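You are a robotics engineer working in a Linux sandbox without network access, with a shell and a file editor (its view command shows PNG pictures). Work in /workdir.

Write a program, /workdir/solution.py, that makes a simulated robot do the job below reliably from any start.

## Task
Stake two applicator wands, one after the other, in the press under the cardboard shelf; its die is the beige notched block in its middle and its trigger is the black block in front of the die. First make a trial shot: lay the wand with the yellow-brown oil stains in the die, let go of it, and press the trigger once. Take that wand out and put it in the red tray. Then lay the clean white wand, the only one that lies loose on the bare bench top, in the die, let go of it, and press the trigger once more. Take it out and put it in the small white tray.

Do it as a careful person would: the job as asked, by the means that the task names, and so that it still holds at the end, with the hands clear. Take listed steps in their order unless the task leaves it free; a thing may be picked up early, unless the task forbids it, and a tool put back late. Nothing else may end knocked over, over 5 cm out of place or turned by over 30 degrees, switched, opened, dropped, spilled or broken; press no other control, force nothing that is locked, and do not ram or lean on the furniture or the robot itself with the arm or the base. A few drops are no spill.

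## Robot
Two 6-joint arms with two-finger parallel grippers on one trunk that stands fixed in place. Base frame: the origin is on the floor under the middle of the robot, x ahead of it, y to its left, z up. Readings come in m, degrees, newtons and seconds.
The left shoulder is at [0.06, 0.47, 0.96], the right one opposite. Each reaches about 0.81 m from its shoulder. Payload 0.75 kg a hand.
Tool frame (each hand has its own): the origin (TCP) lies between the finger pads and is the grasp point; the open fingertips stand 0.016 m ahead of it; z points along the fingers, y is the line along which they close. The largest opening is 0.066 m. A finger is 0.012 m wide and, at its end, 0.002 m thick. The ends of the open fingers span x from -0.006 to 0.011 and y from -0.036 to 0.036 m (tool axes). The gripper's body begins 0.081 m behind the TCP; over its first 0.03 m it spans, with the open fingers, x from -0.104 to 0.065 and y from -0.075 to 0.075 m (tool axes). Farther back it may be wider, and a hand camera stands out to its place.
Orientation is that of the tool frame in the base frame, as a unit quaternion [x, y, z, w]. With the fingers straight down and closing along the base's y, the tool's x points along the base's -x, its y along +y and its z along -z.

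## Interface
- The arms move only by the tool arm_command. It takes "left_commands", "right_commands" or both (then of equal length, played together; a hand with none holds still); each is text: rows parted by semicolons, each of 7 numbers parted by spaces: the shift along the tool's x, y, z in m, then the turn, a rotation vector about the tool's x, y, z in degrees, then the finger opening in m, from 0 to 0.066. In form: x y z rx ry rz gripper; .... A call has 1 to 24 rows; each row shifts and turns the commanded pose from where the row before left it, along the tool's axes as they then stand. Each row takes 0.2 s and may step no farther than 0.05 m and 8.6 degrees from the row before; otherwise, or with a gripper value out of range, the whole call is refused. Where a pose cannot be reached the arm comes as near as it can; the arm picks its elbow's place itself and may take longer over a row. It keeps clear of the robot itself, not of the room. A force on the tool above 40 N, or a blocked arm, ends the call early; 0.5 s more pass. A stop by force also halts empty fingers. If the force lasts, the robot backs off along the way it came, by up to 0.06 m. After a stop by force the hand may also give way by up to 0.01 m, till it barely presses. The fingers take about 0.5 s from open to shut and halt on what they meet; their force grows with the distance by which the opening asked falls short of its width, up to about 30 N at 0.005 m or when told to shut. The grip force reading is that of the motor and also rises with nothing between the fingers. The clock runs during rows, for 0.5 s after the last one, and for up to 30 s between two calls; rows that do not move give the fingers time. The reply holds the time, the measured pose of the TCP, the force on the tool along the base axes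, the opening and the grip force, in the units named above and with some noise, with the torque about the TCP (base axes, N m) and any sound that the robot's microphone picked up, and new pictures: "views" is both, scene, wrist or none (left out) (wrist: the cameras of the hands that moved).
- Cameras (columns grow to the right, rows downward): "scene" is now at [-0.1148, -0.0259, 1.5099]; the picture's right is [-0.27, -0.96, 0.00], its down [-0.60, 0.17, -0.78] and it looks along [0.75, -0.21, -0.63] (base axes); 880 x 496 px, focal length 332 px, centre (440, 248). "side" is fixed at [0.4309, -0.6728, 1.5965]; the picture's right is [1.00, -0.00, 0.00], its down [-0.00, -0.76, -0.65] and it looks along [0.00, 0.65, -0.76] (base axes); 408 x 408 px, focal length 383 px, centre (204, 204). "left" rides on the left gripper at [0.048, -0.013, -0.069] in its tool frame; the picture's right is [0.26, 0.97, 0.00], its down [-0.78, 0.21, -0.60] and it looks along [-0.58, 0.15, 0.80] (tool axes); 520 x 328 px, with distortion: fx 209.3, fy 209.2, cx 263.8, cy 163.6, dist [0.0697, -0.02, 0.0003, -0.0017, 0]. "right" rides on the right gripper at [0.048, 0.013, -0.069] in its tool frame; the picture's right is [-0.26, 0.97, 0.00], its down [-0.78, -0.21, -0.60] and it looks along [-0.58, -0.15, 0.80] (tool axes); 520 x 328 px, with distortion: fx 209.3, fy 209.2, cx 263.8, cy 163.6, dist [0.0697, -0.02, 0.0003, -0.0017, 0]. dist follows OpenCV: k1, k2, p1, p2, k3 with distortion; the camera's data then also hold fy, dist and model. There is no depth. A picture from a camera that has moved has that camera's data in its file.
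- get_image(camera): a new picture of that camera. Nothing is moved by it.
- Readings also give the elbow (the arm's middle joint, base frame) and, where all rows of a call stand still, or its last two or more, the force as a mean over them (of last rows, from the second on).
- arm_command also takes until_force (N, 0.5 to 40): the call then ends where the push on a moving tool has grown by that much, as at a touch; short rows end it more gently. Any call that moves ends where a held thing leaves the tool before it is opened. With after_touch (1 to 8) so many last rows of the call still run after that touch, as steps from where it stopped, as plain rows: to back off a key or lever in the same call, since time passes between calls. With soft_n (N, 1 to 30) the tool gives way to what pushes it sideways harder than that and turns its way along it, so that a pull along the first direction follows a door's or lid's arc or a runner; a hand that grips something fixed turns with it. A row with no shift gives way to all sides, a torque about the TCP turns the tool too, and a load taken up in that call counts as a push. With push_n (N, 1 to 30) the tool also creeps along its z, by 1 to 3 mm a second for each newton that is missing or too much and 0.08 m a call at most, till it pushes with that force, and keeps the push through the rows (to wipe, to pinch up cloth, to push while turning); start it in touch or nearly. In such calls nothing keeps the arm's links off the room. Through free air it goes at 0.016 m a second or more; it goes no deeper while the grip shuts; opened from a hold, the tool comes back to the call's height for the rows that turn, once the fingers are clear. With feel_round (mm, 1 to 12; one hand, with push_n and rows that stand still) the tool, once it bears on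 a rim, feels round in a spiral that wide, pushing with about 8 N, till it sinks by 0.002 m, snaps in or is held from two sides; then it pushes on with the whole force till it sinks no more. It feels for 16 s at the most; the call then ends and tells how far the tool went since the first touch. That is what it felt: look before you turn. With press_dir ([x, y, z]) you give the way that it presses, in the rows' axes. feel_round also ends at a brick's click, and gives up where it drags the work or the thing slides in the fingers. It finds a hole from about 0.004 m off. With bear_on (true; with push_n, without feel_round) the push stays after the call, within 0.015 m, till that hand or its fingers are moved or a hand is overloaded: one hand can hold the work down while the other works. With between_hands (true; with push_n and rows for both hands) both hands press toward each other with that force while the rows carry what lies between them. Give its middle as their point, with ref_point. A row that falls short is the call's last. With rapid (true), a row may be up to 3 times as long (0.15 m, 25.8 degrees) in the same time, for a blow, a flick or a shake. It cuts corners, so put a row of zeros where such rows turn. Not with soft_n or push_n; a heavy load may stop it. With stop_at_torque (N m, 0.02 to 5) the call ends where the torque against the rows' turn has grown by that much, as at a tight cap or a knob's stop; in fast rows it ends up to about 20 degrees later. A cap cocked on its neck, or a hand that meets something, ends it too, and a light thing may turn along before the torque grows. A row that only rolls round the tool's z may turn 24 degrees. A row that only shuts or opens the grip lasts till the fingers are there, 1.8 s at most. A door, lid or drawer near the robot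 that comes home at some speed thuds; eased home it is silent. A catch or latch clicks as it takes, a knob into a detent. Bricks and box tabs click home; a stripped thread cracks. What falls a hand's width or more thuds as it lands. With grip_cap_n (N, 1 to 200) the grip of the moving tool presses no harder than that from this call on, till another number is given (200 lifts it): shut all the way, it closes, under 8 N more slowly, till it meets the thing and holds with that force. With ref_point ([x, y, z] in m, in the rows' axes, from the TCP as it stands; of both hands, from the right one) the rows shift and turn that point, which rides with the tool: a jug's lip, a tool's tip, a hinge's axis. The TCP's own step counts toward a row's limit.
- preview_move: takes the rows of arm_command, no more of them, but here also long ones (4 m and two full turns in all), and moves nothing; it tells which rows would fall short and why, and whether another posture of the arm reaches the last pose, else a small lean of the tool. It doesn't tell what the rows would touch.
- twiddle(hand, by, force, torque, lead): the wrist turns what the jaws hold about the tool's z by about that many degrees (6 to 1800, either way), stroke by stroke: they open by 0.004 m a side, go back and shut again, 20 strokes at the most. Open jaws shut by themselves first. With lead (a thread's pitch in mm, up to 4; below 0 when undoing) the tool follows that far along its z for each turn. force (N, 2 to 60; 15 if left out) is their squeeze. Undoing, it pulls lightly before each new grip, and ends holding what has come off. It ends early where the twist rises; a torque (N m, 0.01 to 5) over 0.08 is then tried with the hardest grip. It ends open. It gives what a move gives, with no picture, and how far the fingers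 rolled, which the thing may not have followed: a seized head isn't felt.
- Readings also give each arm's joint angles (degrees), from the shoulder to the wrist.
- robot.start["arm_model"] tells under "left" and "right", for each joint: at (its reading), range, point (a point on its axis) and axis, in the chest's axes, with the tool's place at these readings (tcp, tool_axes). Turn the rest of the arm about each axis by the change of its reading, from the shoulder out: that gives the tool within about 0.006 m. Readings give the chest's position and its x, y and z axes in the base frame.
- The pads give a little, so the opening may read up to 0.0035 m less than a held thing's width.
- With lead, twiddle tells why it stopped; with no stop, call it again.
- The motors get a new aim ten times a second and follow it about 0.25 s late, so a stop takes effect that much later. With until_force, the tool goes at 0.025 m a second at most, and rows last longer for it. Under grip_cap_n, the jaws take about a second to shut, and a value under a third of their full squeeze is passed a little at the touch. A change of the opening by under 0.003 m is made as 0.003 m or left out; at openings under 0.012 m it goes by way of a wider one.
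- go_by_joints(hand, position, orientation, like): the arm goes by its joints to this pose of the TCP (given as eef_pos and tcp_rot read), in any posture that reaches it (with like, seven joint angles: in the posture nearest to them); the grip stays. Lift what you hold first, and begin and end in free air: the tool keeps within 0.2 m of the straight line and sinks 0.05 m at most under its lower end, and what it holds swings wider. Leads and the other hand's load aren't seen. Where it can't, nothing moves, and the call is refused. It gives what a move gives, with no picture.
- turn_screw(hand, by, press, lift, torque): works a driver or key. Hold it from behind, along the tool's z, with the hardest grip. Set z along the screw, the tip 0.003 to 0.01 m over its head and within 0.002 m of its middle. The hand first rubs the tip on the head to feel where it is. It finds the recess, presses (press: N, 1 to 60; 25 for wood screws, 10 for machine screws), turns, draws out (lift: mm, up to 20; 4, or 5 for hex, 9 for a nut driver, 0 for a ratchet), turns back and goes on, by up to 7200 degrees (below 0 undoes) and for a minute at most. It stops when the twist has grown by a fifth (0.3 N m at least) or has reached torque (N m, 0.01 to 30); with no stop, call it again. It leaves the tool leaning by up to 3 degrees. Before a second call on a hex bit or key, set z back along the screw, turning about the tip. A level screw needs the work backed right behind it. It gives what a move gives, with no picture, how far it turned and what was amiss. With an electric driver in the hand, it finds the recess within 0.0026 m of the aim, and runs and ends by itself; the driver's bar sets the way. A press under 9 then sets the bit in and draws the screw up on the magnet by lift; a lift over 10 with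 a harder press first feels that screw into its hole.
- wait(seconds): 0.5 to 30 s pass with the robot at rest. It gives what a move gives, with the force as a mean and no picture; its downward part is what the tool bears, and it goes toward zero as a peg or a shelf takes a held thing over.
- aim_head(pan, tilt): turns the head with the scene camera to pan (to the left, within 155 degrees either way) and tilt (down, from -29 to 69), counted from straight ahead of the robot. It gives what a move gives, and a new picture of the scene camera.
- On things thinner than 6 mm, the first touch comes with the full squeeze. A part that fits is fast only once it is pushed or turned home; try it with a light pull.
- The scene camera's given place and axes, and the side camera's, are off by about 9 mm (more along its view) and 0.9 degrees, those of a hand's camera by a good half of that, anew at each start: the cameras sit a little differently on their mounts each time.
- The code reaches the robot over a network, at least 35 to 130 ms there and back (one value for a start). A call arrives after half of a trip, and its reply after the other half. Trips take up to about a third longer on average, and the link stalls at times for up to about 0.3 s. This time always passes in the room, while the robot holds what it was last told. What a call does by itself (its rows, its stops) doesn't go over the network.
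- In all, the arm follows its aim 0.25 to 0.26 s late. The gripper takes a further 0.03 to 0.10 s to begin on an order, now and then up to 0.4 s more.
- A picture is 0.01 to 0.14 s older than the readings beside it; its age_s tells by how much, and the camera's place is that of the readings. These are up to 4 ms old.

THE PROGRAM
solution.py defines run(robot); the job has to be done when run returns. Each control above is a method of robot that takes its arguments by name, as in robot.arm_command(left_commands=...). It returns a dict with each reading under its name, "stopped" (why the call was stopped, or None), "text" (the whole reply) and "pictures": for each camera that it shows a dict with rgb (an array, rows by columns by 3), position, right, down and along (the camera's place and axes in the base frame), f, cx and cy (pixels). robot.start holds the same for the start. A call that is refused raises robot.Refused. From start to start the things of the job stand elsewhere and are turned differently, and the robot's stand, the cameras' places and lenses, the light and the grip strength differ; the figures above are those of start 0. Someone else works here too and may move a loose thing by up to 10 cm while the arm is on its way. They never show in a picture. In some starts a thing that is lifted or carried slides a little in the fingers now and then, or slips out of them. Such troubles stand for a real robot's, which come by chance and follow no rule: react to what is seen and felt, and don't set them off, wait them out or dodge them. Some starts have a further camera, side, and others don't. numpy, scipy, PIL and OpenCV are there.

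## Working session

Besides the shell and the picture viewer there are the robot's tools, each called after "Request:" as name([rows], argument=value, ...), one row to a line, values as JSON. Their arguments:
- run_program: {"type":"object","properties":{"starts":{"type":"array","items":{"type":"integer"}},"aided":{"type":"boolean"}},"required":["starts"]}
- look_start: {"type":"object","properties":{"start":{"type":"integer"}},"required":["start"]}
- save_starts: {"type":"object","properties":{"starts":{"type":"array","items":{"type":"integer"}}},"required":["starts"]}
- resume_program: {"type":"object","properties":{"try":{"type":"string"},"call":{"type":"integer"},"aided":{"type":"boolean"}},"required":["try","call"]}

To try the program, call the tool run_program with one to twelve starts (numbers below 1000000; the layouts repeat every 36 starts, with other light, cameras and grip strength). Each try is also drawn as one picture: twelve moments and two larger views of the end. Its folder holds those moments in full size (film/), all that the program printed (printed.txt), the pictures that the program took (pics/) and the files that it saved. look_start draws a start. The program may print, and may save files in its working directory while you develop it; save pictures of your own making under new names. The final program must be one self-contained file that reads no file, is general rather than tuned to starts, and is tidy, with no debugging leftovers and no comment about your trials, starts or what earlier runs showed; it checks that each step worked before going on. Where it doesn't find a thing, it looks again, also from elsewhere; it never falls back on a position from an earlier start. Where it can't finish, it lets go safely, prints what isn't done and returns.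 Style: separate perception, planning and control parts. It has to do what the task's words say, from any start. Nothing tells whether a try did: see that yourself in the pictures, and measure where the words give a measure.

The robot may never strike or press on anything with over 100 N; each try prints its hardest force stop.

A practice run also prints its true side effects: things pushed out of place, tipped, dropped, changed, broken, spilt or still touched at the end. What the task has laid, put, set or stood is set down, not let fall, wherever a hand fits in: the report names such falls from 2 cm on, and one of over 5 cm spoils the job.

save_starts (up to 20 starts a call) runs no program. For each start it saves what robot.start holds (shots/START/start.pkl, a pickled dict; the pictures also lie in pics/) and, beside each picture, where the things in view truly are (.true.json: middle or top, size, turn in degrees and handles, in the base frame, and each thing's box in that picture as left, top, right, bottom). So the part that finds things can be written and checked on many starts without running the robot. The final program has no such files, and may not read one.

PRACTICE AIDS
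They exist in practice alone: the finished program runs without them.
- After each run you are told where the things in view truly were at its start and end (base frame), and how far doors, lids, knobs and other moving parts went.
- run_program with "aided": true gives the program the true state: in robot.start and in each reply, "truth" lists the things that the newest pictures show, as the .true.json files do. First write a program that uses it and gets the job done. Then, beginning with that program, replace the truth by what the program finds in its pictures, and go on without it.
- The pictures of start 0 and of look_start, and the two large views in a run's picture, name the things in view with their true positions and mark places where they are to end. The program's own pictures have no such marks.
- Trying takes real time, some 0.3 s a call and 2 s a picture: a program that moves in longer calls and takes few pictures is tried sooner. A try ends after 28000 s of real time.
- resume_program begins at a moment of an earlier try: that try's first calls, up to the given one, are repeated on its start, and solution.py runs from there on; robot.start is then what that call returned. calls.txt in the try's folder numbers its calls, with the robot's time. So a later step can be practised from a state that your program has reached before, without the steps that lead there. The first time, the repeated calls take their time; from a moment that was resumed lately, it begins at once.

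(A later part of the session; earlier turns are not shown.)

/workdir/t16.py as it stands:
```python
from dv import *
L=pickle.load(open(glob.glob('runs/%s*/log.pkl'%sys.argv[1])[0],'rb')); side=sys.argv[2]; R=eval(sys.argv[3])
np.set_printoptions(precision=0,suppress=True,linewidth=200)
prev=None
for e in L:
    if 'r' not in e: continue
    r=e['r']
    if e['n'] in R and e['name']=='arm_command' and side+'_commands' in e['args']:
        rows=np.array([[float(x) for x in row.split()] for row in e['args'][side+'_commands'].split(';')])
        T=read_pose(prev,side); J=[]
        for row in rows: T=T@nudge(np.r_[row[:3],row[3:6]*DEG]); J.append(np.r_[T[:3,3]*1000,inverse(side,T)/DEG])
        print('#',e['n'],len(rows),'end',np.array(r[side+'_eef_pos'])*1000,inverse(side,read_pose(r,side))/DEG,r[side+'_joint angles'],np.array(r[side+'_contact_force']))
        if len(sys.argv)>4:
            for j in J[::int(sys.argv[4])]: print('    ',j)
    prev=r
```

Request:
run_program(starts=[40,47,36,41,64,67], aided=true)

```text
start 40: the program ran to its end; ended at 418 s after 237 calls; force stops 0; side effects: none; picture: runs/020_start40/film.png
truly, at the start (base frame, m): oil-stained wand middle [0.465, -0.247, 0.759], turned 0.0 degrees; middle press die top [0.485, 0.057, 0.787], turned -90.0 degrees; middle press trigger middle [0.474, 0.045, 0.785], slid to -0.0 (shut 0.0, open 0.003); reject tray middle [0.584, -0.36, 0.767], turned -56.0 degrees; applicator wand middle [0.494, 0.366, 0.759], turned -71.0 degrees; weighing tray middle [0.622, 0.421, 0.76], turned 180.0 degrees; staking pin middle [0.511, 0.111, 0.796], slid to -0.0 (shut 0.0, open 0.006); staking pin middle [0.511, -0.022, 0.796], slid to -0.0 (shut 0.0, open 0.006); flocked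 tip middle [0.461, 0.355, 0.759], turned -71.0 degrees; wand stem middle [0.696, 0.219, 0.905], turned 128.0 degrees; wand stem middle [0.708, 0.17, 0.905], turned 118.0 degrees; wand stem middle [0.696, 0.102, 0.905], turned 146.0 degrees; masking tape roll middle [0.604, 0.308, 0.803], turned -20.0 degrees; wand stem middle [0.694, 0.195, 0.905], turned -72.0 degrees; wide tape roll middle [0.603, 0.306, 0.772], turned -70.0 degrees; wand stem middle [0.721, 0.101, 0.905], turned 178.0 degrees
truly, at the end (base frame, m): oil-stained wand middle [0.592, -0.359, 0.762], turned 72.0 degrees; middle press die top [0.485, 0.057, 0.787], turned -90.0 degrees; middle press trigger middle [0.474, 0.045, 0.785], slid to -0.0 (shut 0.0, open 0.003); reject tray middle [0.584, -0.36, 0.767], turned -56.0 degrees; applicator wand middle [0.604, 0.421, 0.763], turned -107.0 degrees; weighing tray middle [0.622, 0.421, 0.76], turned 180.0 degrees; square bottle cap middle [0.485, 0.477, 0.763], turned -42.0 degrees; masking tape roll middle [0.604, 0.308, 0.803], turned -20.0 degrees; wide tape roll middle [0.603, 0.306, 0.772], turned -70.0 degrees; staking pin middle [0.511, 0.111, 0.796], slid to -0.0 (shut 0.0, open 0.006); flocked tip middle [0.638, 0.411, 0.763], turned -107.0 degrees; wand stem middle [0.696, 0.219, 0.905], turned 128.0 degrees; fan head middle [0.542, 0.672, 0.878], turned to -0.0 degrees (shut 0.0, open 45.0); fan rotor middle [0.542, 0.678, 0.88], turned to 0.0 degrees (shut 0.0, open 360.0); wand stem middle [0.694, 0.195, 0.905], turned -72.0 degrees; tissue pack middle [0.617, 0.552, 0.767], turned -8.0 degrees
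truly, parts that move: middle press trigger slides from 0 (shut) to 3 (open) mm: -0 at the start, -0 to 2.4 on the way, -0 at the end; staking pin slides from 0 (shut) to 6 (open) mm: -0 at the start, -0 to 4.9 on the way, -0 at the end; fan head turns from 0 (shut) to 45 (open) degrees: -0 at the start, -0 to -0 on the way, -0 at the end; fan rotor turns from 0 (shut) to 360 (open) degrees: 0 at the start, 0 to 0 on the way, 0 at the end; middle press air lever turns from 90 (shut) to 0 (open) degrees: 0 at the start, 0 to 0 on the way, 0 at the end; fan switch slides from 0 (shut) to 12 (open) mm: 0 at the start, 0 to 0 on the way, 0 at the end; stapler arm turns from 0 (shut) to 9 (open) degrees: -0 at the start, -0 to -0 on the way, -0 at the end
die#75 [ 2  1 46] t90 | die#77 [ 2  1 46] t90 | click=True | die#90 [ 2  1 46] t90 | tray#112 [ 107 -416   12] t96 | die#186 [ 2  0 46] t90 | die#189 [ 2  0 46] t90 | click=True | die#204 [ 1  0 46] t90 | tray#234 [119 364  13] t90 | both wands are staked and in their trays | calls 237 cpu 52

start 47: the program ran to its end; ended at 400 s after 223 calls; force stops 0; side effects: none; picture: runs/020_start47/film.png
truly, at the start (base frame, m): oil-stained wand middle [0.515, -0.397, 0.759], turned 0.0 degrees; middle press die top [0.535, -0.093, 0.787], turned -90.0 degrees; middle press trigger middle [0.524, -0.105, 0.785], slid to -0.0 (shut 0.0, open 0.003); reject tray middle [0.612, -0.439, 0.767], turned 84.0 degrees; applicator wand middle [0.545, 0.216, 0.759], turned -71.0 degrees; weighing tray middle [0.65, 0.285, 0.76], turned 0.0 degrees; staking pin middle [0.561, -0.172, 0.796], slid to -0.0 (shut 0.0, open 0.006); flocked tip middle [0.511, 0.205, 0.759], turned -71.0 degrees; masking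 tape roll middle [0.654, 0.158, 0.803], turned -20.0 degrees; square bottle cap middle [0.535, 0.327, 0.763], turned -42.0 degrees; wide tape roll middle [0.653, 0.156, 0.772], turned -70.0 degrees; wand stem middle [0.746, 0.069, 0.905], turned 128.0 degrees; wand stem middle [0.746, -0.048, 0.905], turned 146.0 degrees; wand stem middle [0.758, 0.019, 0.905], turned 118.0 degrees; wand stem middle [0.744, 0.045, 0.905], turned -72.0 degrees; wand stem middle [0.771, -0.049, 0.905], turned 178.0 degrees
truly, at the end (base frame, m): oil-stained wand middle [0.604, -0.446, 0.763], turned 86.0 degrees; middle press die top [0.535, -0.093, 0.787], turned -90.0 degrees; middle press trigger middle [0.524, -0.105, 0.785], slid to -0.0 (shut 0.0, open 0.003); reject tray middle [0.612, -0.442, 0.767], turned 84.0 degrees; applicator wand middle [0.635, 0.286, 0.762], turned 89.0 degrees; weighing tray middle [0.65, 0.285, 0.76], turned 0.0 degrees; square bottle cap middle [0.535, 0.327, 0.763], turned -42.0 degrees; masking tape roll middle [0.654, 0.158, 0.803], turned -20.0 degrees; wide tape roll middle [0.653, 0.156, 0.772], turned -70.0 degrees; staking pin middle [0.561, -0.039, 0.796], slid to -0.0 (shut 0.0, open 0.006); flocked tip middle [0.669, 0.28, 0.76], turned 88.0 degrees; fan head middle [0.592, 0.522, 0.878], turned to -0.0 degrees (shut 0.0, open 45.0); wand stem middle [0.746, 0.069, 0.905], turned 128.0 degrees; tissue pack middle [0.667, 0.402, 0.767], turned -8.0 degrees; wand stem middle [0.744, 0.045, 0.905], turned -72.0 degrees; wand stem middle [0.758, 0.019, 0.905], turned 118.0 degrees
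truly, parts that move: middle press trigger slides from 0 (shut) to 3 (open) mm: -0 at the start, -0 to 3 on the way, -0 at the end; staking pin slides from 0 (shut) to 6 (open) mm: -0 at the start, -0 to 4.9 on the way, -0 at the end; fan head turns from 0 (shut) to 45 (open) degrees: -0 at the start, -0 to -0 on the way, -0 at the end; fan rotor turns from 0 (shut) to 360 (open) degrees: 0 at the start, 0 to 0 on the way, 0 at the end; middle press air lever turns from 90 (shut) to 0 (open) degrees: 0 at the start, 0 to 0 on the way, 0 at the end; stapler arm turns from 0 (shut) to 9 (open) degrees: -0 at the start, -0 to -0 on the way, -0 at the end; fan switch slides from 0 (shut) to 12 (open) mm: 0 at the start, 0 to 0 on the way, 0 at the end
die#69 [ 2  1 46] t90 | die#71 [ 2  1 46] t90 | click=True | die#85 [ 2  0 46] t90 | tray#107 [  69 -353   13] t90 | die#177 [ 0  0 46] t90 | die#180 [ 0  0 46] t90 | click=True | die#193 [ 0  0 46] t90 | tray#222 [100 379  12] t93 | both wands are staked and in their trays | calls 223 cpu 52

start 36: the program ran to its end; ended at 430 s after 233 calls; force stops 0; side effects: none; picture: runs/020_start36/film.png
truly, at the start (base frame, m): oil-stained wand middle [0.465, -0.347, 0.759], turned 0.0 degrees; middle press die top [0.485, -0.043, 0.787], turned -90.0 degrees; middle press trigger middle [0.474, -0.055, 0.785], slid to -0.0 (shut 0.0, open 0.003); reject tray middle [0.594, -0.346, 0.767], turned 159.0 degrees; applicator wand middle [0.494, 0.266, 0.759], turned -71.0 degrees; weighing tray middle [0.6, 0.335, 0.76], turned 0.0 degrees; staking pin middle [0.511, 0.011, 0.796], slid to -0.0 (shut 0.0, open 0.006); staking pin middle [0.511, -0.122, 0.796], slid to -0.0 (shut 0.0, open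 0.006); flocked tip middle [0.461, 0.255, 0.759], turned -71.0 degrees; masking tape roll middle [0.604, 0.208, 0.803], turned -20.0 degrees; wand stem middle [0.696, 0.119, 0.905], turned 128.0 degrees
truly, at the end (base frame, m): oil-stained wand middle [0.57, -0.34, 0.763], turned 88.0 degrees; middle press die top [0.485, -0.043, 0.787], turned -90.0 degrees; middle press trigger middle [0.474, -0.055, 0.785], slid to -0.0 (shut 0.0, open 0.003); reject tray middle [0.594, -0.346, 0.767], turned 159.0 degrees; applicator wand middle [0.582, 0.345, 0.762], turned -103.0 degrees; weighing tray middle [0.6, 0.335, 0.76], turned 0.0 degrees; square bottle cap middle [0.485, 0.377, 0.763], turned -42.0 degrees; masking tape roll middle [0.604, 0.208, 0.803], turned -20.0 degrees; wide tape roll middle [0.603, 0.206, 0.772], turned -70.0 degrees; staking pin middle [0.511, 0.011, 0.796], slid to -0.0 (shut 0.0, open 0.006); flocked tip middle [0.617, 0.349, 0.758], turned -103.0 degrees; wand stem middle [0.696, 0.119, 0.905], turned 128.0 degrees; fan head middle [0.542, 0.572, 0.878], turned to -0.0 degrees (shut 0.0, open 45.0); fan rotor middle [0.542, 0.578, 0.88], turned to 0.0 degrees (shut 0.0, open 360.0); tissue pack middle [0.617, 0.452, 0.767], turned -8.0 degrees; wand stem middle [0.694, 0.095, 0.905], turned -72.0 degrees
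truly, parts that move: middle press trigger slides from 0 (shut) to 3 (open) mm: -0 at the start, -0 to 2.6 on the way, -0 at the end; staking pin slides from 0 (shut) to 6 (open) mm: -0 at the start, -0 to 4.9 on the way, -0 at the end; fan head turns from 0 (shut) to 45 (open) degrees: -0 at the start, -0 to -0 on the way, -0 at the end; fan rotor turns from 0 (shut) to 360 (open) degrees: 0 at the start, 0 to 0 on the way, 0 at the end; middle press air lever turns from 90 (shut) to 0 (open) degrees: 0 at the start, 0 to 0 on the way, 0 at the end; fan switch slides from 0 (shut) to 12 (open) mm: 0 at the start, 0 to 0 on the way, 0 at the end
die#72 [ 2  0 46] t90 | die#74 [ 2  0 46] t90 | click=True | die#88 [ 2  1 46] t90 | tray#110 [  85 -297   13] t90 | die#188 [ 2 -1 46] t90 | die#191 [ 2 -1 46] t90 | click=True | die#206 [ 1  0 46] t90 | tray#232 [ 97 388  12] t96 | both wands are staked and in their trays | calls 233 cpu 55

start 41: the program ran to its end; ended at 436 s after 236 calls; force stops 0; side effects: none; picture: runs/020_start41/film.png
truly, at the start (base frame, m): oil-stained wand middle [0.465, -0.347, 0.759], turned 0.0 degrees; middle press die top [0.485, -0.043, 0.787], turned -90.0 degrees; middle press trigger middle [0.474, -0.055, 0.785], slid to -0.0 (shut 0.0, open 0.003); reject tray middle [0.552, -0.441, 0.767], turned -83.0 degrees; applicator wand middle [0.495, 0.266, 0.759], turned -71.0 degrees; weighing tray middle [0.6, 0.335, 0.76], turned 0.0 degrees; staking pin middle [0.511, -0.122, 0.796], slid to -0.0 (shut 0.0, open 0.006); flocked tip middle [0.461, 0.255, 0.759], turned -71.0 degrees; flocked tip middle [0.465, -0.382, 0.759], turned 0.0 degrees; masking tape roll middle [0.604, 0.208, 0.803],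 turned -20.0 degrees; wand stem middle [0.696, 0.119, 0.905], turned 128.0 degrees; wand stem middle [0.696, 0.002, 0.905], turned 146.0 degrees; wide tape roll middle [0.603, 0.206, 0.772], turned -70.0 degrees; wand stem middle [0.708, 0.069, 0.905], turned 118.0 degrees; square bottle cap middle [0.485, 0.377, 0.763], turned -42.0 degrees; wand stem middle [0.694, 0.095, 0.905], turned -72.0 degrees
truly, at the end (base frame, m): oil-stained wand middle [0.541, -0.416, 0.763], turned 67.0 degrees; middle press die top [0.485, -0.043, 0.787], turned -90.0 degrees; middle press trigger middle [0.474, -0.055, 0.785], slid to -0.0 (shut 0.0, open 0.003); reject tray middle [0.552, -0.441, 0.767], turned -83.0 degrees; applicator wand middle [0.589, 0.347, 0.763], turned -100.0 degrees; weighing tray middle [0.6, 0.335, 0.76], turned 0.0 degrees; square bottle cap middle [0.485, 0.377, 0.763], turned -42.0 degrees; masking tape roll middle [0.604, 0.208, 0.803], turned -20.0 degrees; wide tape roll middle [0.603, 0.206, 0.772], turned -70.0 degrees; staking pin middle [0.511, 0.011, 0.796], slid to -0.0 (shut 0.0, open 0.006); flocked tip middle [0.624, 0.341, 0.763], turned -98.0 degrees; wand stem middle [0.696, 0.119, 0.905], turned 128.0 degrees; fan head middle [0.542, 0.572, 0.878], turned to -0.0 degrees (shut 0.0, open 45.0); fan rotor middle [0.542, 0.578, 0.88], turned to 0.0 degrees (shut 0.0, open 360.0); tissue pack middle [0.617, 0.452, 0.767], turned -8.0 degrees; wand stem middle [0.694, 0.095, 0.905], turned -72.0 degrees
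truly, parts that move: middle press trigger slides from 0 (shut) to 3 (open) mm: -0 at the start, -0 to 2.9 on the way, -0 at the end; staking pin slides from 0 (shut) to 6 (open) mm: -0 at the start, -0 to 4.9 on the way, -0 at the end; fan head turns from 0 (shut) to 45 (open) degrees: -0 at the start, -0 to -0 on the way, -0 at the end; fan rotor turns from 0 (shut) to 360 (open) degrees: 0 at the start, 0 to 0 on the way, 0 at the end; middle press air lever turns from 90 (shut) to 0 (open) degrees: 0 at the start, 0 to 0 on the way, 0 at the end; fan switch slides from 0 (shut) to 12 (open) mm: 0 at the start, 0 to 0 on the way, 0 at the end; stapler arm turns from 0 (shut) to 9 (open) degrees: -0 at the start, -0 to -0 on the way, -0 at the end
die#69 [ 2  0 46] t90 | die#71 [ 2  0 46] t90 | click=True | die#85 [ 2  0 46] t90 | tray#108 [  56 -373   13] t90 | die#183 [ 2 -1 46] t90 | die#186 [ 2 -1 46] t90 | click=True | die#201 [ 1  0 46] t90 | tray#232 [104 390  13] t90 | both wands are staked and in their trays | calls 236 cpu 54

start 64: the program ran to its end; ended at 470 s after 255 calls; force stops 0; side effects: none; picture: runs/020_start64/film.png
truly, at the start (base frame, m): oil-stained wand middle [0.465, -0.297, 0.759], turned 0.0 degrees; middle press die top [0.485, 0.007, 0.787], turned -90.0 degrees; middle press trigger middle [0.474, -0.005, 0.785], slid to -0.0 (shut 0.0, open 0.003); reject tray middle [0.574, -0.428, 0.767], turned 9.0 degrees; applicator wand middle [0.494, 0.316, 0.759], turned -71.0 degrees; weighing tray middle [0.652, 0.375, 0.76], turned -6.0 degrees; staking pin middle [0.511, -0.072, 0.796], slid to -0.0 (shut 0.0, open 0.006); staking pin middle [0.511, 0.061, 0.796], slid to -0.0 (shut 0.0, open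 0.006); wand stem middle [0.696, 0.052, 0.905], turned 146.0 degrees; wand stem middle [0.721, 0.051, 0.905], turned 178.0 degrees
truly, at the end (base frame, m): oil-stained wand middle [0.566, -0.428, 0.762], turned 107.0 degrees; middle press die top [0.485, 0.007, 0.787], turned -90.0 degrees; middle press trigger middle [0.474, -0.005, 0.785], slid to -0.0 (shut 0.0, open 0.003); reject tray middle [0.574, -0.428, 0.767], turned 9.0 degrees; applicator wand middle [0.643, 0.381, 0.763], turned 72.0 degrees; weighing tray middle [0.652, 0.375, 0.76], turned -6.0 degrees; square bottle cap middle [0.485, 0.427, 0.763], turned -42.0 degrees; masking tape roll middle [0.604, 0.258, 0.803], turned -20.0 degrees; wide tape roll middle [0.603, 0.256, 0.772], turned -70.0 degrees; staking pin middle [0.511, 0.061, 0.796], slid to -0.0 (shut 0.0, open 0.006); wand stem middle [0.696, 0.169, 0.905], turned 128.0 degrees; fan head middle [0.542, 0.622, 0.878], turned to -0.0 degrees (shut 0.0, open 45.0); fan rotor middle [0.542, 0.628, 0.88], turned to 0.0 degrees (shut 0.0, open 360.0); tissue pack middle [0.617, 0.502, 0.767], turned -8.0 degrees; wand stem middle [0.694, 0.145, 0.905], turned -72.0 degrees; flocked tip middle [0.676, 0.37, 0.763], turned 72.0 degrees
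truly, parts that move: middle press trigger slides from 0 (shut) to 3 (open) mm: -0 at the start, -0 to 2.5 on the way, -0 at the end; staking pin slides from 0 (shut) to 6 (open) mm: -0 at the start, -0 to 4.9 on the way, -0 at the end; fan head turns from 0 (shut) to 45 (open) degrees: -0 at the start, -0 to -0 on the way, -0 at the end; fan rotor turns from 0 (shut) to 360 (open) degrees: 0 at the start, 0 to 0 on the way, 0 at the end; middle press air lever turns from 90 (shut) to 0 (open) degrees: 0 at the start, 0 to 0 on the way, 0 at the end; fan switch slides from 0 (shut) to 12 (open) mm: 0 at the start, 0 to 0 on the way, 0 at the end; stapler arm turns from 0 (shut) to 9 (open) degrees: -0 at the start, -0 to -0 on the way, -0 at the end
die#73 [ 2  0 46] t90 | die#75 [ 2  0 46] t90 | click=True | die#88 [ 2  0 46] t90 | tray#111 [  81 -435   12] t96 | clean wand: the white tray was not found | die#200 [ 2 -1 46] t90 | die#203 [ 2 -1 46] t90 | click=True | die#216 [ 2  1 46] t90 | tray#251 [158 374  13] t90 | both wands are staked and in their trays | calls 255 cpu 58

start 67: the program ran to its end; ended at 454 s after 236 calls; force stops 0; side effects: none; picture: runs/020_start67/film.png
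truly, at the start (base frame, m): oil-stained wand middle [0.515, -0.397, 0.759], turned 0.0 degrees; middle press die top [0.535, -0.093, 0.787], turned -90.0 degrees; middle press trigger middle [0.524, -0.105, 0.785], slid to -0.0 (shut 0.0, open 0.003); reject tray middle [0.644, -0.401, 0.767], turned 146.0 degrees; applicator wand middle [0.545, 0.216, 0.759], turned -71.0 degrees; weighing tray middle [0.65, 0.285, 0.76], turned 0.0 degrees; staking pin middle [0.561, -0.039, 0.796], slid to -0.0 (shut 0.0, open 0.006); staking pin middle [0.561, -0.172, 0.796], slid to -0.0 (shut 0.0, open 0.006); flocked tip middle [0.511, 0.205, 0.759], turned -71.0 degrees; masking tape roll middle [0.654, 0.158, 0.803], turned -20.0 degrees; wide tape roll middle [0.653, 0.156, 0.772], turned -70.0 degrees; square bottle cap middle [0.535, 0.327, 0.763], turned -42.0 degrees; wand stem middle [0.746, 0.069, 0.905], turned 128.0 degrees; wand stem middle [0.758, 0.019, 0.905], turned 118.0 degrees; wand stem middle [0.746, -0.048, 0.905], turned 146.0 degrees; wand stem middle [0.744, 0.045, 0.905], turned -72.0 degrees
truly, at the end (base frame, m): oil-stained wand middle [0.659, -0.411, 0.762], turned -162.0 degrees; middle press die top [0.535, -0.093, 0.787], turned -90.0 degrees; middle press trigger middle [0.524, -0.105, 0.785], slid to -0.0 (shut 0.0, open 0.003); reject tray middle [0.644, -0.401, 0.767], turned 146.0 degrees; applicator wand middle [0.633, 0.295, 0.763], turned -92.0 degrees; weighing tray middle [0.65, 0.285, 0.76], turned 0.0 degrees; square bottle cap middle [0.535, 0.327, 0.763], turned -42.0 degrees; masking tape roll middle [0.654, 0.158, 0.803], turned -20.0 degrees; wide tape roll middle [0.653, 0.156, 0.772], turned -70.0 degrees; staking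 pin middle [0.561, -0.039, 0.796], slid to -0.0 (shut 0.0, open 0.006); flocked tip middle [0.668, 0.293, 0.763], turned -92.0 degrees; fan head middle [0.592, 0.522, 0.878], turned to -0.0 degrees (shut 0.0, open 45.0); wand stem middle [0.746, 0.069, 0.905], turned 128.0 degrees; fan rotor middle [0.592, 0.528, 0.88], turned to 0.0 degrees (shut 0.0, open 360.0); tissue pack middle [0.667, 0.402, 0.767], turned -8.0 degrees; wand stem middle [0.744, 0.045, 0.905], turned -72.0 degrees
truly, parts that move: middle press trigger slides from 0 (shut) to 3 (open) mm: -0 at the start, -0 to 2.9 on the way, -0 at the end; staking pin slides from 0 (shut) to 6 (open) mm: -0 at the start, -0 to 4.9 on the way, -0 at the end; fan head turns from 0 (shut) to 45 (open) degrees: -0 at the start, -0 to -0 on the way, -0 at the end; fan rotor turns from 0 (shut) to 360 (open) degrees: 0 at the start, 0 to 0 on the way, 0 at the end; middle press air lever turns from 90 (shut) to 0 (open) degrees: 0 at the start, 0 to 0 on the way, 0 at the end; fan switch slides from 0 (shut) to 12 (open) mm: 0 at the start, 0 to 0 on the way, 0 at the end; stapler arm turns from 0 (shut) to 9 (open) degrees: -0 at the start, -0 to -0 on the way, -0 at the end
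die#71 [ 2  1 46] t90 | die#73 [ 2  1 46] t90 | click=True | die#87 [ 2  0 46] t90 | tray#112 [ 124 -318   12] t96 | die#188 [ 1  0 46] t90 | die#191 [ 1  0 46] t90 | click=True | die#206 [ 0  0 46] t90 | tray#235 [ 98 388  13] t90 | both wands are staked and in their trays | calls 236 cpu 63
```

```bash
cd /workdir; cp -r src tmp/src_v3; grep -n "right lay_in_tray" -A18 runs/020_start47/trace.txt | cut -c1-200; grep -n "left find_tray" -A26 runs/020_start64/trace.txt | head -60 | cut -c1-200; python3 t16.py 020_start47 right "range(98,108)"
```

```text
107:== right lay_in_tray #96
108-== right find_tray #96
109-   #97 travel(1) ([ -90. -450.  200.] y-30 p38 r0) err [-0.4  3.7  1.8] rot 0.9 e118
110-   #98 held q0.62 ([ -81.8 -450.6  194.4] h-29.7 d-1.1) true [ -69 -459  194] err [1.5 0.2 0.7] tilt 87 intool [ 2.8 -0.3 11.9]
111-   #98 held q0.62 ([ -81.5 -450.7  193.7] h-29.8 d-2.7) true [ -69 -459  194] err [1.8 0.1 0.5] tilt 87 intool [ 2.6 -0.3 12.6]
112-   #98 tray q0.81 ([  80.2 -350.5    1.3] h85.8 d-1.0)
113-   #99 travel(1) ([  37.9 -355.5   85.5] y-5 p15 r-0) err [-1.5  2.7  1. ] rot 0.7 e80
114-   #100 held q0.93 ([  42.6 -352.7   73.5] h-5.3 d12.1) true [  56 -353   67] err [ 2.7 -1.2  3. ] tilt 110 intool [ 3.5  0.1 12.9]
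115-   #100 held q0.67 ([  41.8 -352.3   73.5] h-4.3 d20.2) true [  56 -353   67] err [ 1.2 -0.5  0.8] tilt 110 intool [ 2.6 -0.2 12.6]
116-   #100 tray q1.00 ([  80.7 -349.7    0.2] h84.5 d-0.0)
117-   #101 slide(1) ([  46.3 -355.4   55.5] y-5 p15 r-0) err [-0.7  2.9  1. ] rot 0.8 e78
118-   #103 sink(2) ([  50.3 -355.7   40.5] y-5 p15 r-0) err [-0.   0.8 -0.1] rot 0.4 e77
119-== right release #103
120-   #105 slide(1) ([  38.6 -353.5   85.3] y-4 p15 r0) err [ 0.3  0.6 -2.6] rot 1.2 e79
121-== right lies_in_tray #106
122-   #107 lying q0.95 ([  53.8 -352.7    9.8] h-3.2 d-0.2) true [  69 -353   13] err [ 1.2 -0.6 -3.1] tilt 90 intool [-1.9 -0.3 74.4]
123-   #108 travel(1) ([-150. -300.  250.] y-10 p20 r-0) err [-0.5 -0.8  5.9] rot 1.1 e108
124-== left find_press #108
125-   #112 wide press True
133:== left find_tray #120
134-   #121 travel(1) ([ 40. 390. 200.] y15 p38 r0) err [ 1.8 -1.2  1.4] rot 1.1 e100
135-   #122 tray q0.68 ([167.5 366.6   0.1] h-5.9 d0.0)
136-   #122 tray q0.35 ([  9.1 247.6   0. ] h91.7 d-0.0)
137-   #122 tray q0.35 ([ 10.6 248.1  -0.2] h-89.2 d-0.0)
138-   #122 tray q0.22 ([ 10.7 369.3  -0.1] h90.0 d0.0)
139-   #123 travel(1) ([-20. 460. 220.] y25 p38 r0) err [ 1.  -0.7  1. ] rot 1.0 e112
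140-   #124 tray q0.49 ([161.7 370.    0.5] h-5.7 d-0.1)
141-   #124 tray q0.22 ([  6.5 462.5   0.1] h90.0 d-0.0)
142-   #124 tray q0.22 ([  6.6 462.4   0. ] h-90.0 d-0.0)
143-   #124 tray q0.26 ([  6.4 373.6  -0.1] h89.9 d-0.0)
144-   #125 travel(1) ([-30. 300. 220.] y-0 p38 r0) err [-0.3  0.8 -0.8] rot 0.8 e108
145-   #126 tray q0.27 ([  6.6 261.2  -0.6] h90.1 d-0.0)
146-   #126 tray q0.27 ([  6.5 261.5  -0.6] h-89.7 d0.0)
147-   #126 tray q0.31 ([  3.4 245.8   0.5] h-87.9 d-0.0)
148-   #126 tray q0.22 ([132.  343.1  -0. ] h73.1 d0.0)
149-   #127 travel(1) ([ 40. 440. 220.] y40 p38 r0) err [-0.7 -2.1 -1.9] rot 1.0 e93
150-   #128 tray q0.51 ([166.6 370.   -0.3] h-3.3 d0.0)
151-   #128 tray q0.26 ([  9.3 262.7  -0.2] h-89.7 d0.0)
152-   #128 tray q0.23 ([  6.4 371.5   0.4] h90.0 d0.0)
153-   #128 tray q0.25 ([ 10.3 262.   -0.3] h90.1 d-0.1)
154-   #129 travel(1) ([-80. 390. 200.] y15 p38 r0) err [ 2.4 -1.1  3. ] rot 0.7 e123
155-   #130 tray q0.25 ([  2.8 508.7   0.1] h89.2 d-0.0)
156-   #130 tray q0.21 ([  1.9 511.7   0.4] h-87.7 d0.1)
157-   #130 tray q0.22 ([  0.7 372.6   0.1] h90.0 d0.0)
158-   #131 travel(1) ([ 20. 320. 240.] y5 p45 r0) err [0.2 1.8 0.5] rot 0.6 e102
159-   #132 tray q0.49 ([167.7 369.4  -0.5] h-1.0 d-0.0)
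--
175:== left find_tray #137
176-   #138 travel(1) ([ 40. 390. 200.] y15 p38 r0) err [-2.7 -1.1 -2.3] rot 0.8 e101
177-   #139 tray q0.70 ([167.5 367.1   0. ] h-5.9 d0.0)
178-== left find_wand #139
179-   #140 travel(1) ([-40. 310. 130.] y5 p35 r0) err [ 1.6 -2.   4. ] rot 0.8 e115
180-   #141 lying q0.93 ([ 30.1 313.8   7.1] h-160.8 d-1.3) true [  9 309   9] err [ 5.5 -0.7 -1.5] tilt 90 intool [-18.7  -1.7 143.8]
181-   looks_like False True
182-== left take_loose #141
183-   #142 travel(1) ([ 18.7 326.   62.5] y19 p20 r-16) err [-1.7 -3.1  0.3] rot 0.4 e103
184-   #143 lying q0.90 ([ 28.1 311.3   7.7] h-161.0 d-1.6) true [  9 309   9] err [ 3.5 -3.1 -0.9] tilt 90 intool [-13.8  -1.7  55.8]
185-   #144 travel(1) ([ 23.7 311.5  64.7] y19 p20 r0) err [-1.4 -1.6 -1.2] rot 0.6 e92
186-   #145 lying q0.94 ([ 27.3 312.6   7.2] h-161.2 d-1.9) true [  9 309   9] err [ 2.7 -1.7 -1.3] tilt 90 intool [-14.1  -1.8  55.2]
187-   #145 lying q0.90 ([ 27.7 312.8   9. ] h-161.2 d-0.1) true [  9 309   9] err [ 3.1 -1.5  0. ] tilt 90 intool [-13.3  -1.9  53.9]
188-   #146 slide(1) ([ 21.3 310.6  42.7] y19 p20 r0) err [ 0.1 -3.6  0.7] rot 0.6 e92
189-   #147 lying q0.93 ([ 27.8 312.9   9. ] h-161.0 d-0.1) true [  9 309   9] err [ 3.2 -1.5  0. ] tilt 90 intool [-3.8 -3.5 34.7]
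190-   #149 sink(2) ([ 21.5 310.7  29.7] y19 p20 r0) err [ 0.   1.1 -0.3] rot 0.4 e93
191-   #150 lying q0.82 ([ 28. 313.   9.] h-161.1 d-0.1) true [  9 309   9] err [ 3.3 -1.3  0.1] tilt 90 intool [-0.1  1.5 20.6]
192-   #151 sink(1) ([ 21.6 310.9  19.7] y19 p20 r0) err [-0.7  0.2  0.7] rot 0.2 e93
193-   #152 lying q0.71 ([ 28.  313.2   9. ] h-161.2 d-0.1) true [  9 309   9] err [ 3.4 -1.1  0.1] tilt 90 intool [ 3.4  0.3 12.8]
194-   #153 fingers -> 17.5 force 9.2
195-   #154 slide(1) ([ 21.  311.4  64.6] y19 p20 r0) err [-1.7 -0.6 -3.3] rot 0.5 e92
196-   #155 held q0.84 ([ 25.9 313.   51.7] h-161.3 d-1.3) true [  7 309  50] err [ 3.3 -1.3  2.1] tilt 89 intool [ 3.1 -0.1 11.7]
197-   #155 held q0.66 ([ 25.7 312.9  50.8] h-161.4 d-0.9) true [  7 309  50] err [ 3.1 -1.4  1.1] tilt 89 intool [ 2.6 -0.  12.5]
198-== left put_down #155
199-   #157 travel(2) ([ 11.9 347.   72. ] y-151 p0 r4) err [ 0.1 -1.8 -1.1] rot 0.7 e85
200-   #158 slide(1) ([ 11.9 347.   42. ] y-151 p0 r4) err [ 1.8 -2.5  1.4] rot 0.7 e86
201-   #160 sink(2) ([ 11.9 347.   27. ] y-151 p0 r4) err [-1.7  1.1 -1.9] rot 1.1 e86
--
281:== left find_tray #228
282-   #230 travel(2) ([-20. 460. 220.] y25 p38 r0) err [-1.6 -1.7 -2.2] rot 1.0 e112
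283-   #231 held q0.65 ([-13.2 462.1 211.8] h24.2 d-4.7) true [ -2 468 208] err [3.8 0.8 5.2] tilt 87 intool [ 4.   0.1 10.3]
284-   #231 held q0.43 ([-12.7 462.7 213. ] h25.1 d-12.4) true [ -2 468 208] err [3.9 1.5 8.6] tilt 87 intool [ 5.3 -0.3  9.8]
# 98 1 end [ 444. -536.  954.] [  -1.    3.  118.  -37.   29. -123.] [-1.4, -7.8, 0.0, 128.9, -36.6, 28.4, -123.4] [ 4.  1. -5.]
# 99 9 end [ 569. -443.  835.] [   4.   42.   80.   -3.   43. -169.] [3.9, 30.8, 0.0, 91.3, -3.2, 43.0, -169.0] [-17.  -2.   1.]
# 100 1 end [ 570. -443.  835.] [   4.   42.   80.   -3.   43. -169.] [3.9, 30.9, 0.0, 91.2, -3.2, 43.0, -169.0] [-17.  -1.   2.]
# 101 5 end [ 580. -442.  807.] [   4.   47.   78.   -4.   41. -169.] [3.9, 35.3, 0.0, 89.3, -3.7, 40.4, -168.6] [-16.  -2.   4.]
# 102 3 end [ 584. -444.  794.] [   4.   49.   77.   -5.   39. -169.] [3.9, 37.3, 0.0, 88.5, -4.7, 39.1, -168.5] [-16.  -1.   4.]
# 103 3 end [ 584. -445.  791.] [   4.   49.   77.   -5.   39. -168.] [3.9, 37.9, 0.0, 88.3, -4.6, 39.0, -168.5] [-16.   0.   4.]
# 104 4 end [ 585. -444.  791.] [   4.   49.   77.   -4.   39. -169.] [3.8, 37.9, 0.0, 88.3, -4.4, 38.9, -168.5] [6. 1. 0.]
# 105 6 end [ 573. -443.  833.] [   4.   43.   79.   -3.   44. -168.] [3.9, 31.7, 0.0, 90.1, -3.3, 43.7, -168.4] [17.  1. -7.]
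# 106 4 end [ 572. -443.  833.] [   4.   43.   79.   -3.   44. -168.] [4.0, 31.5, 0.0, 90.4, -3.4, 43.7, -168.2] [18.  0. -5.]
# 107 1 end [ 572. -443.  833.] [   4.   43.   79.   -3.   44. -168.] [4.0, 31.5, 0.0, 90.4, -3.4, 43.7, -168.2] [16.  0. -4.]
```

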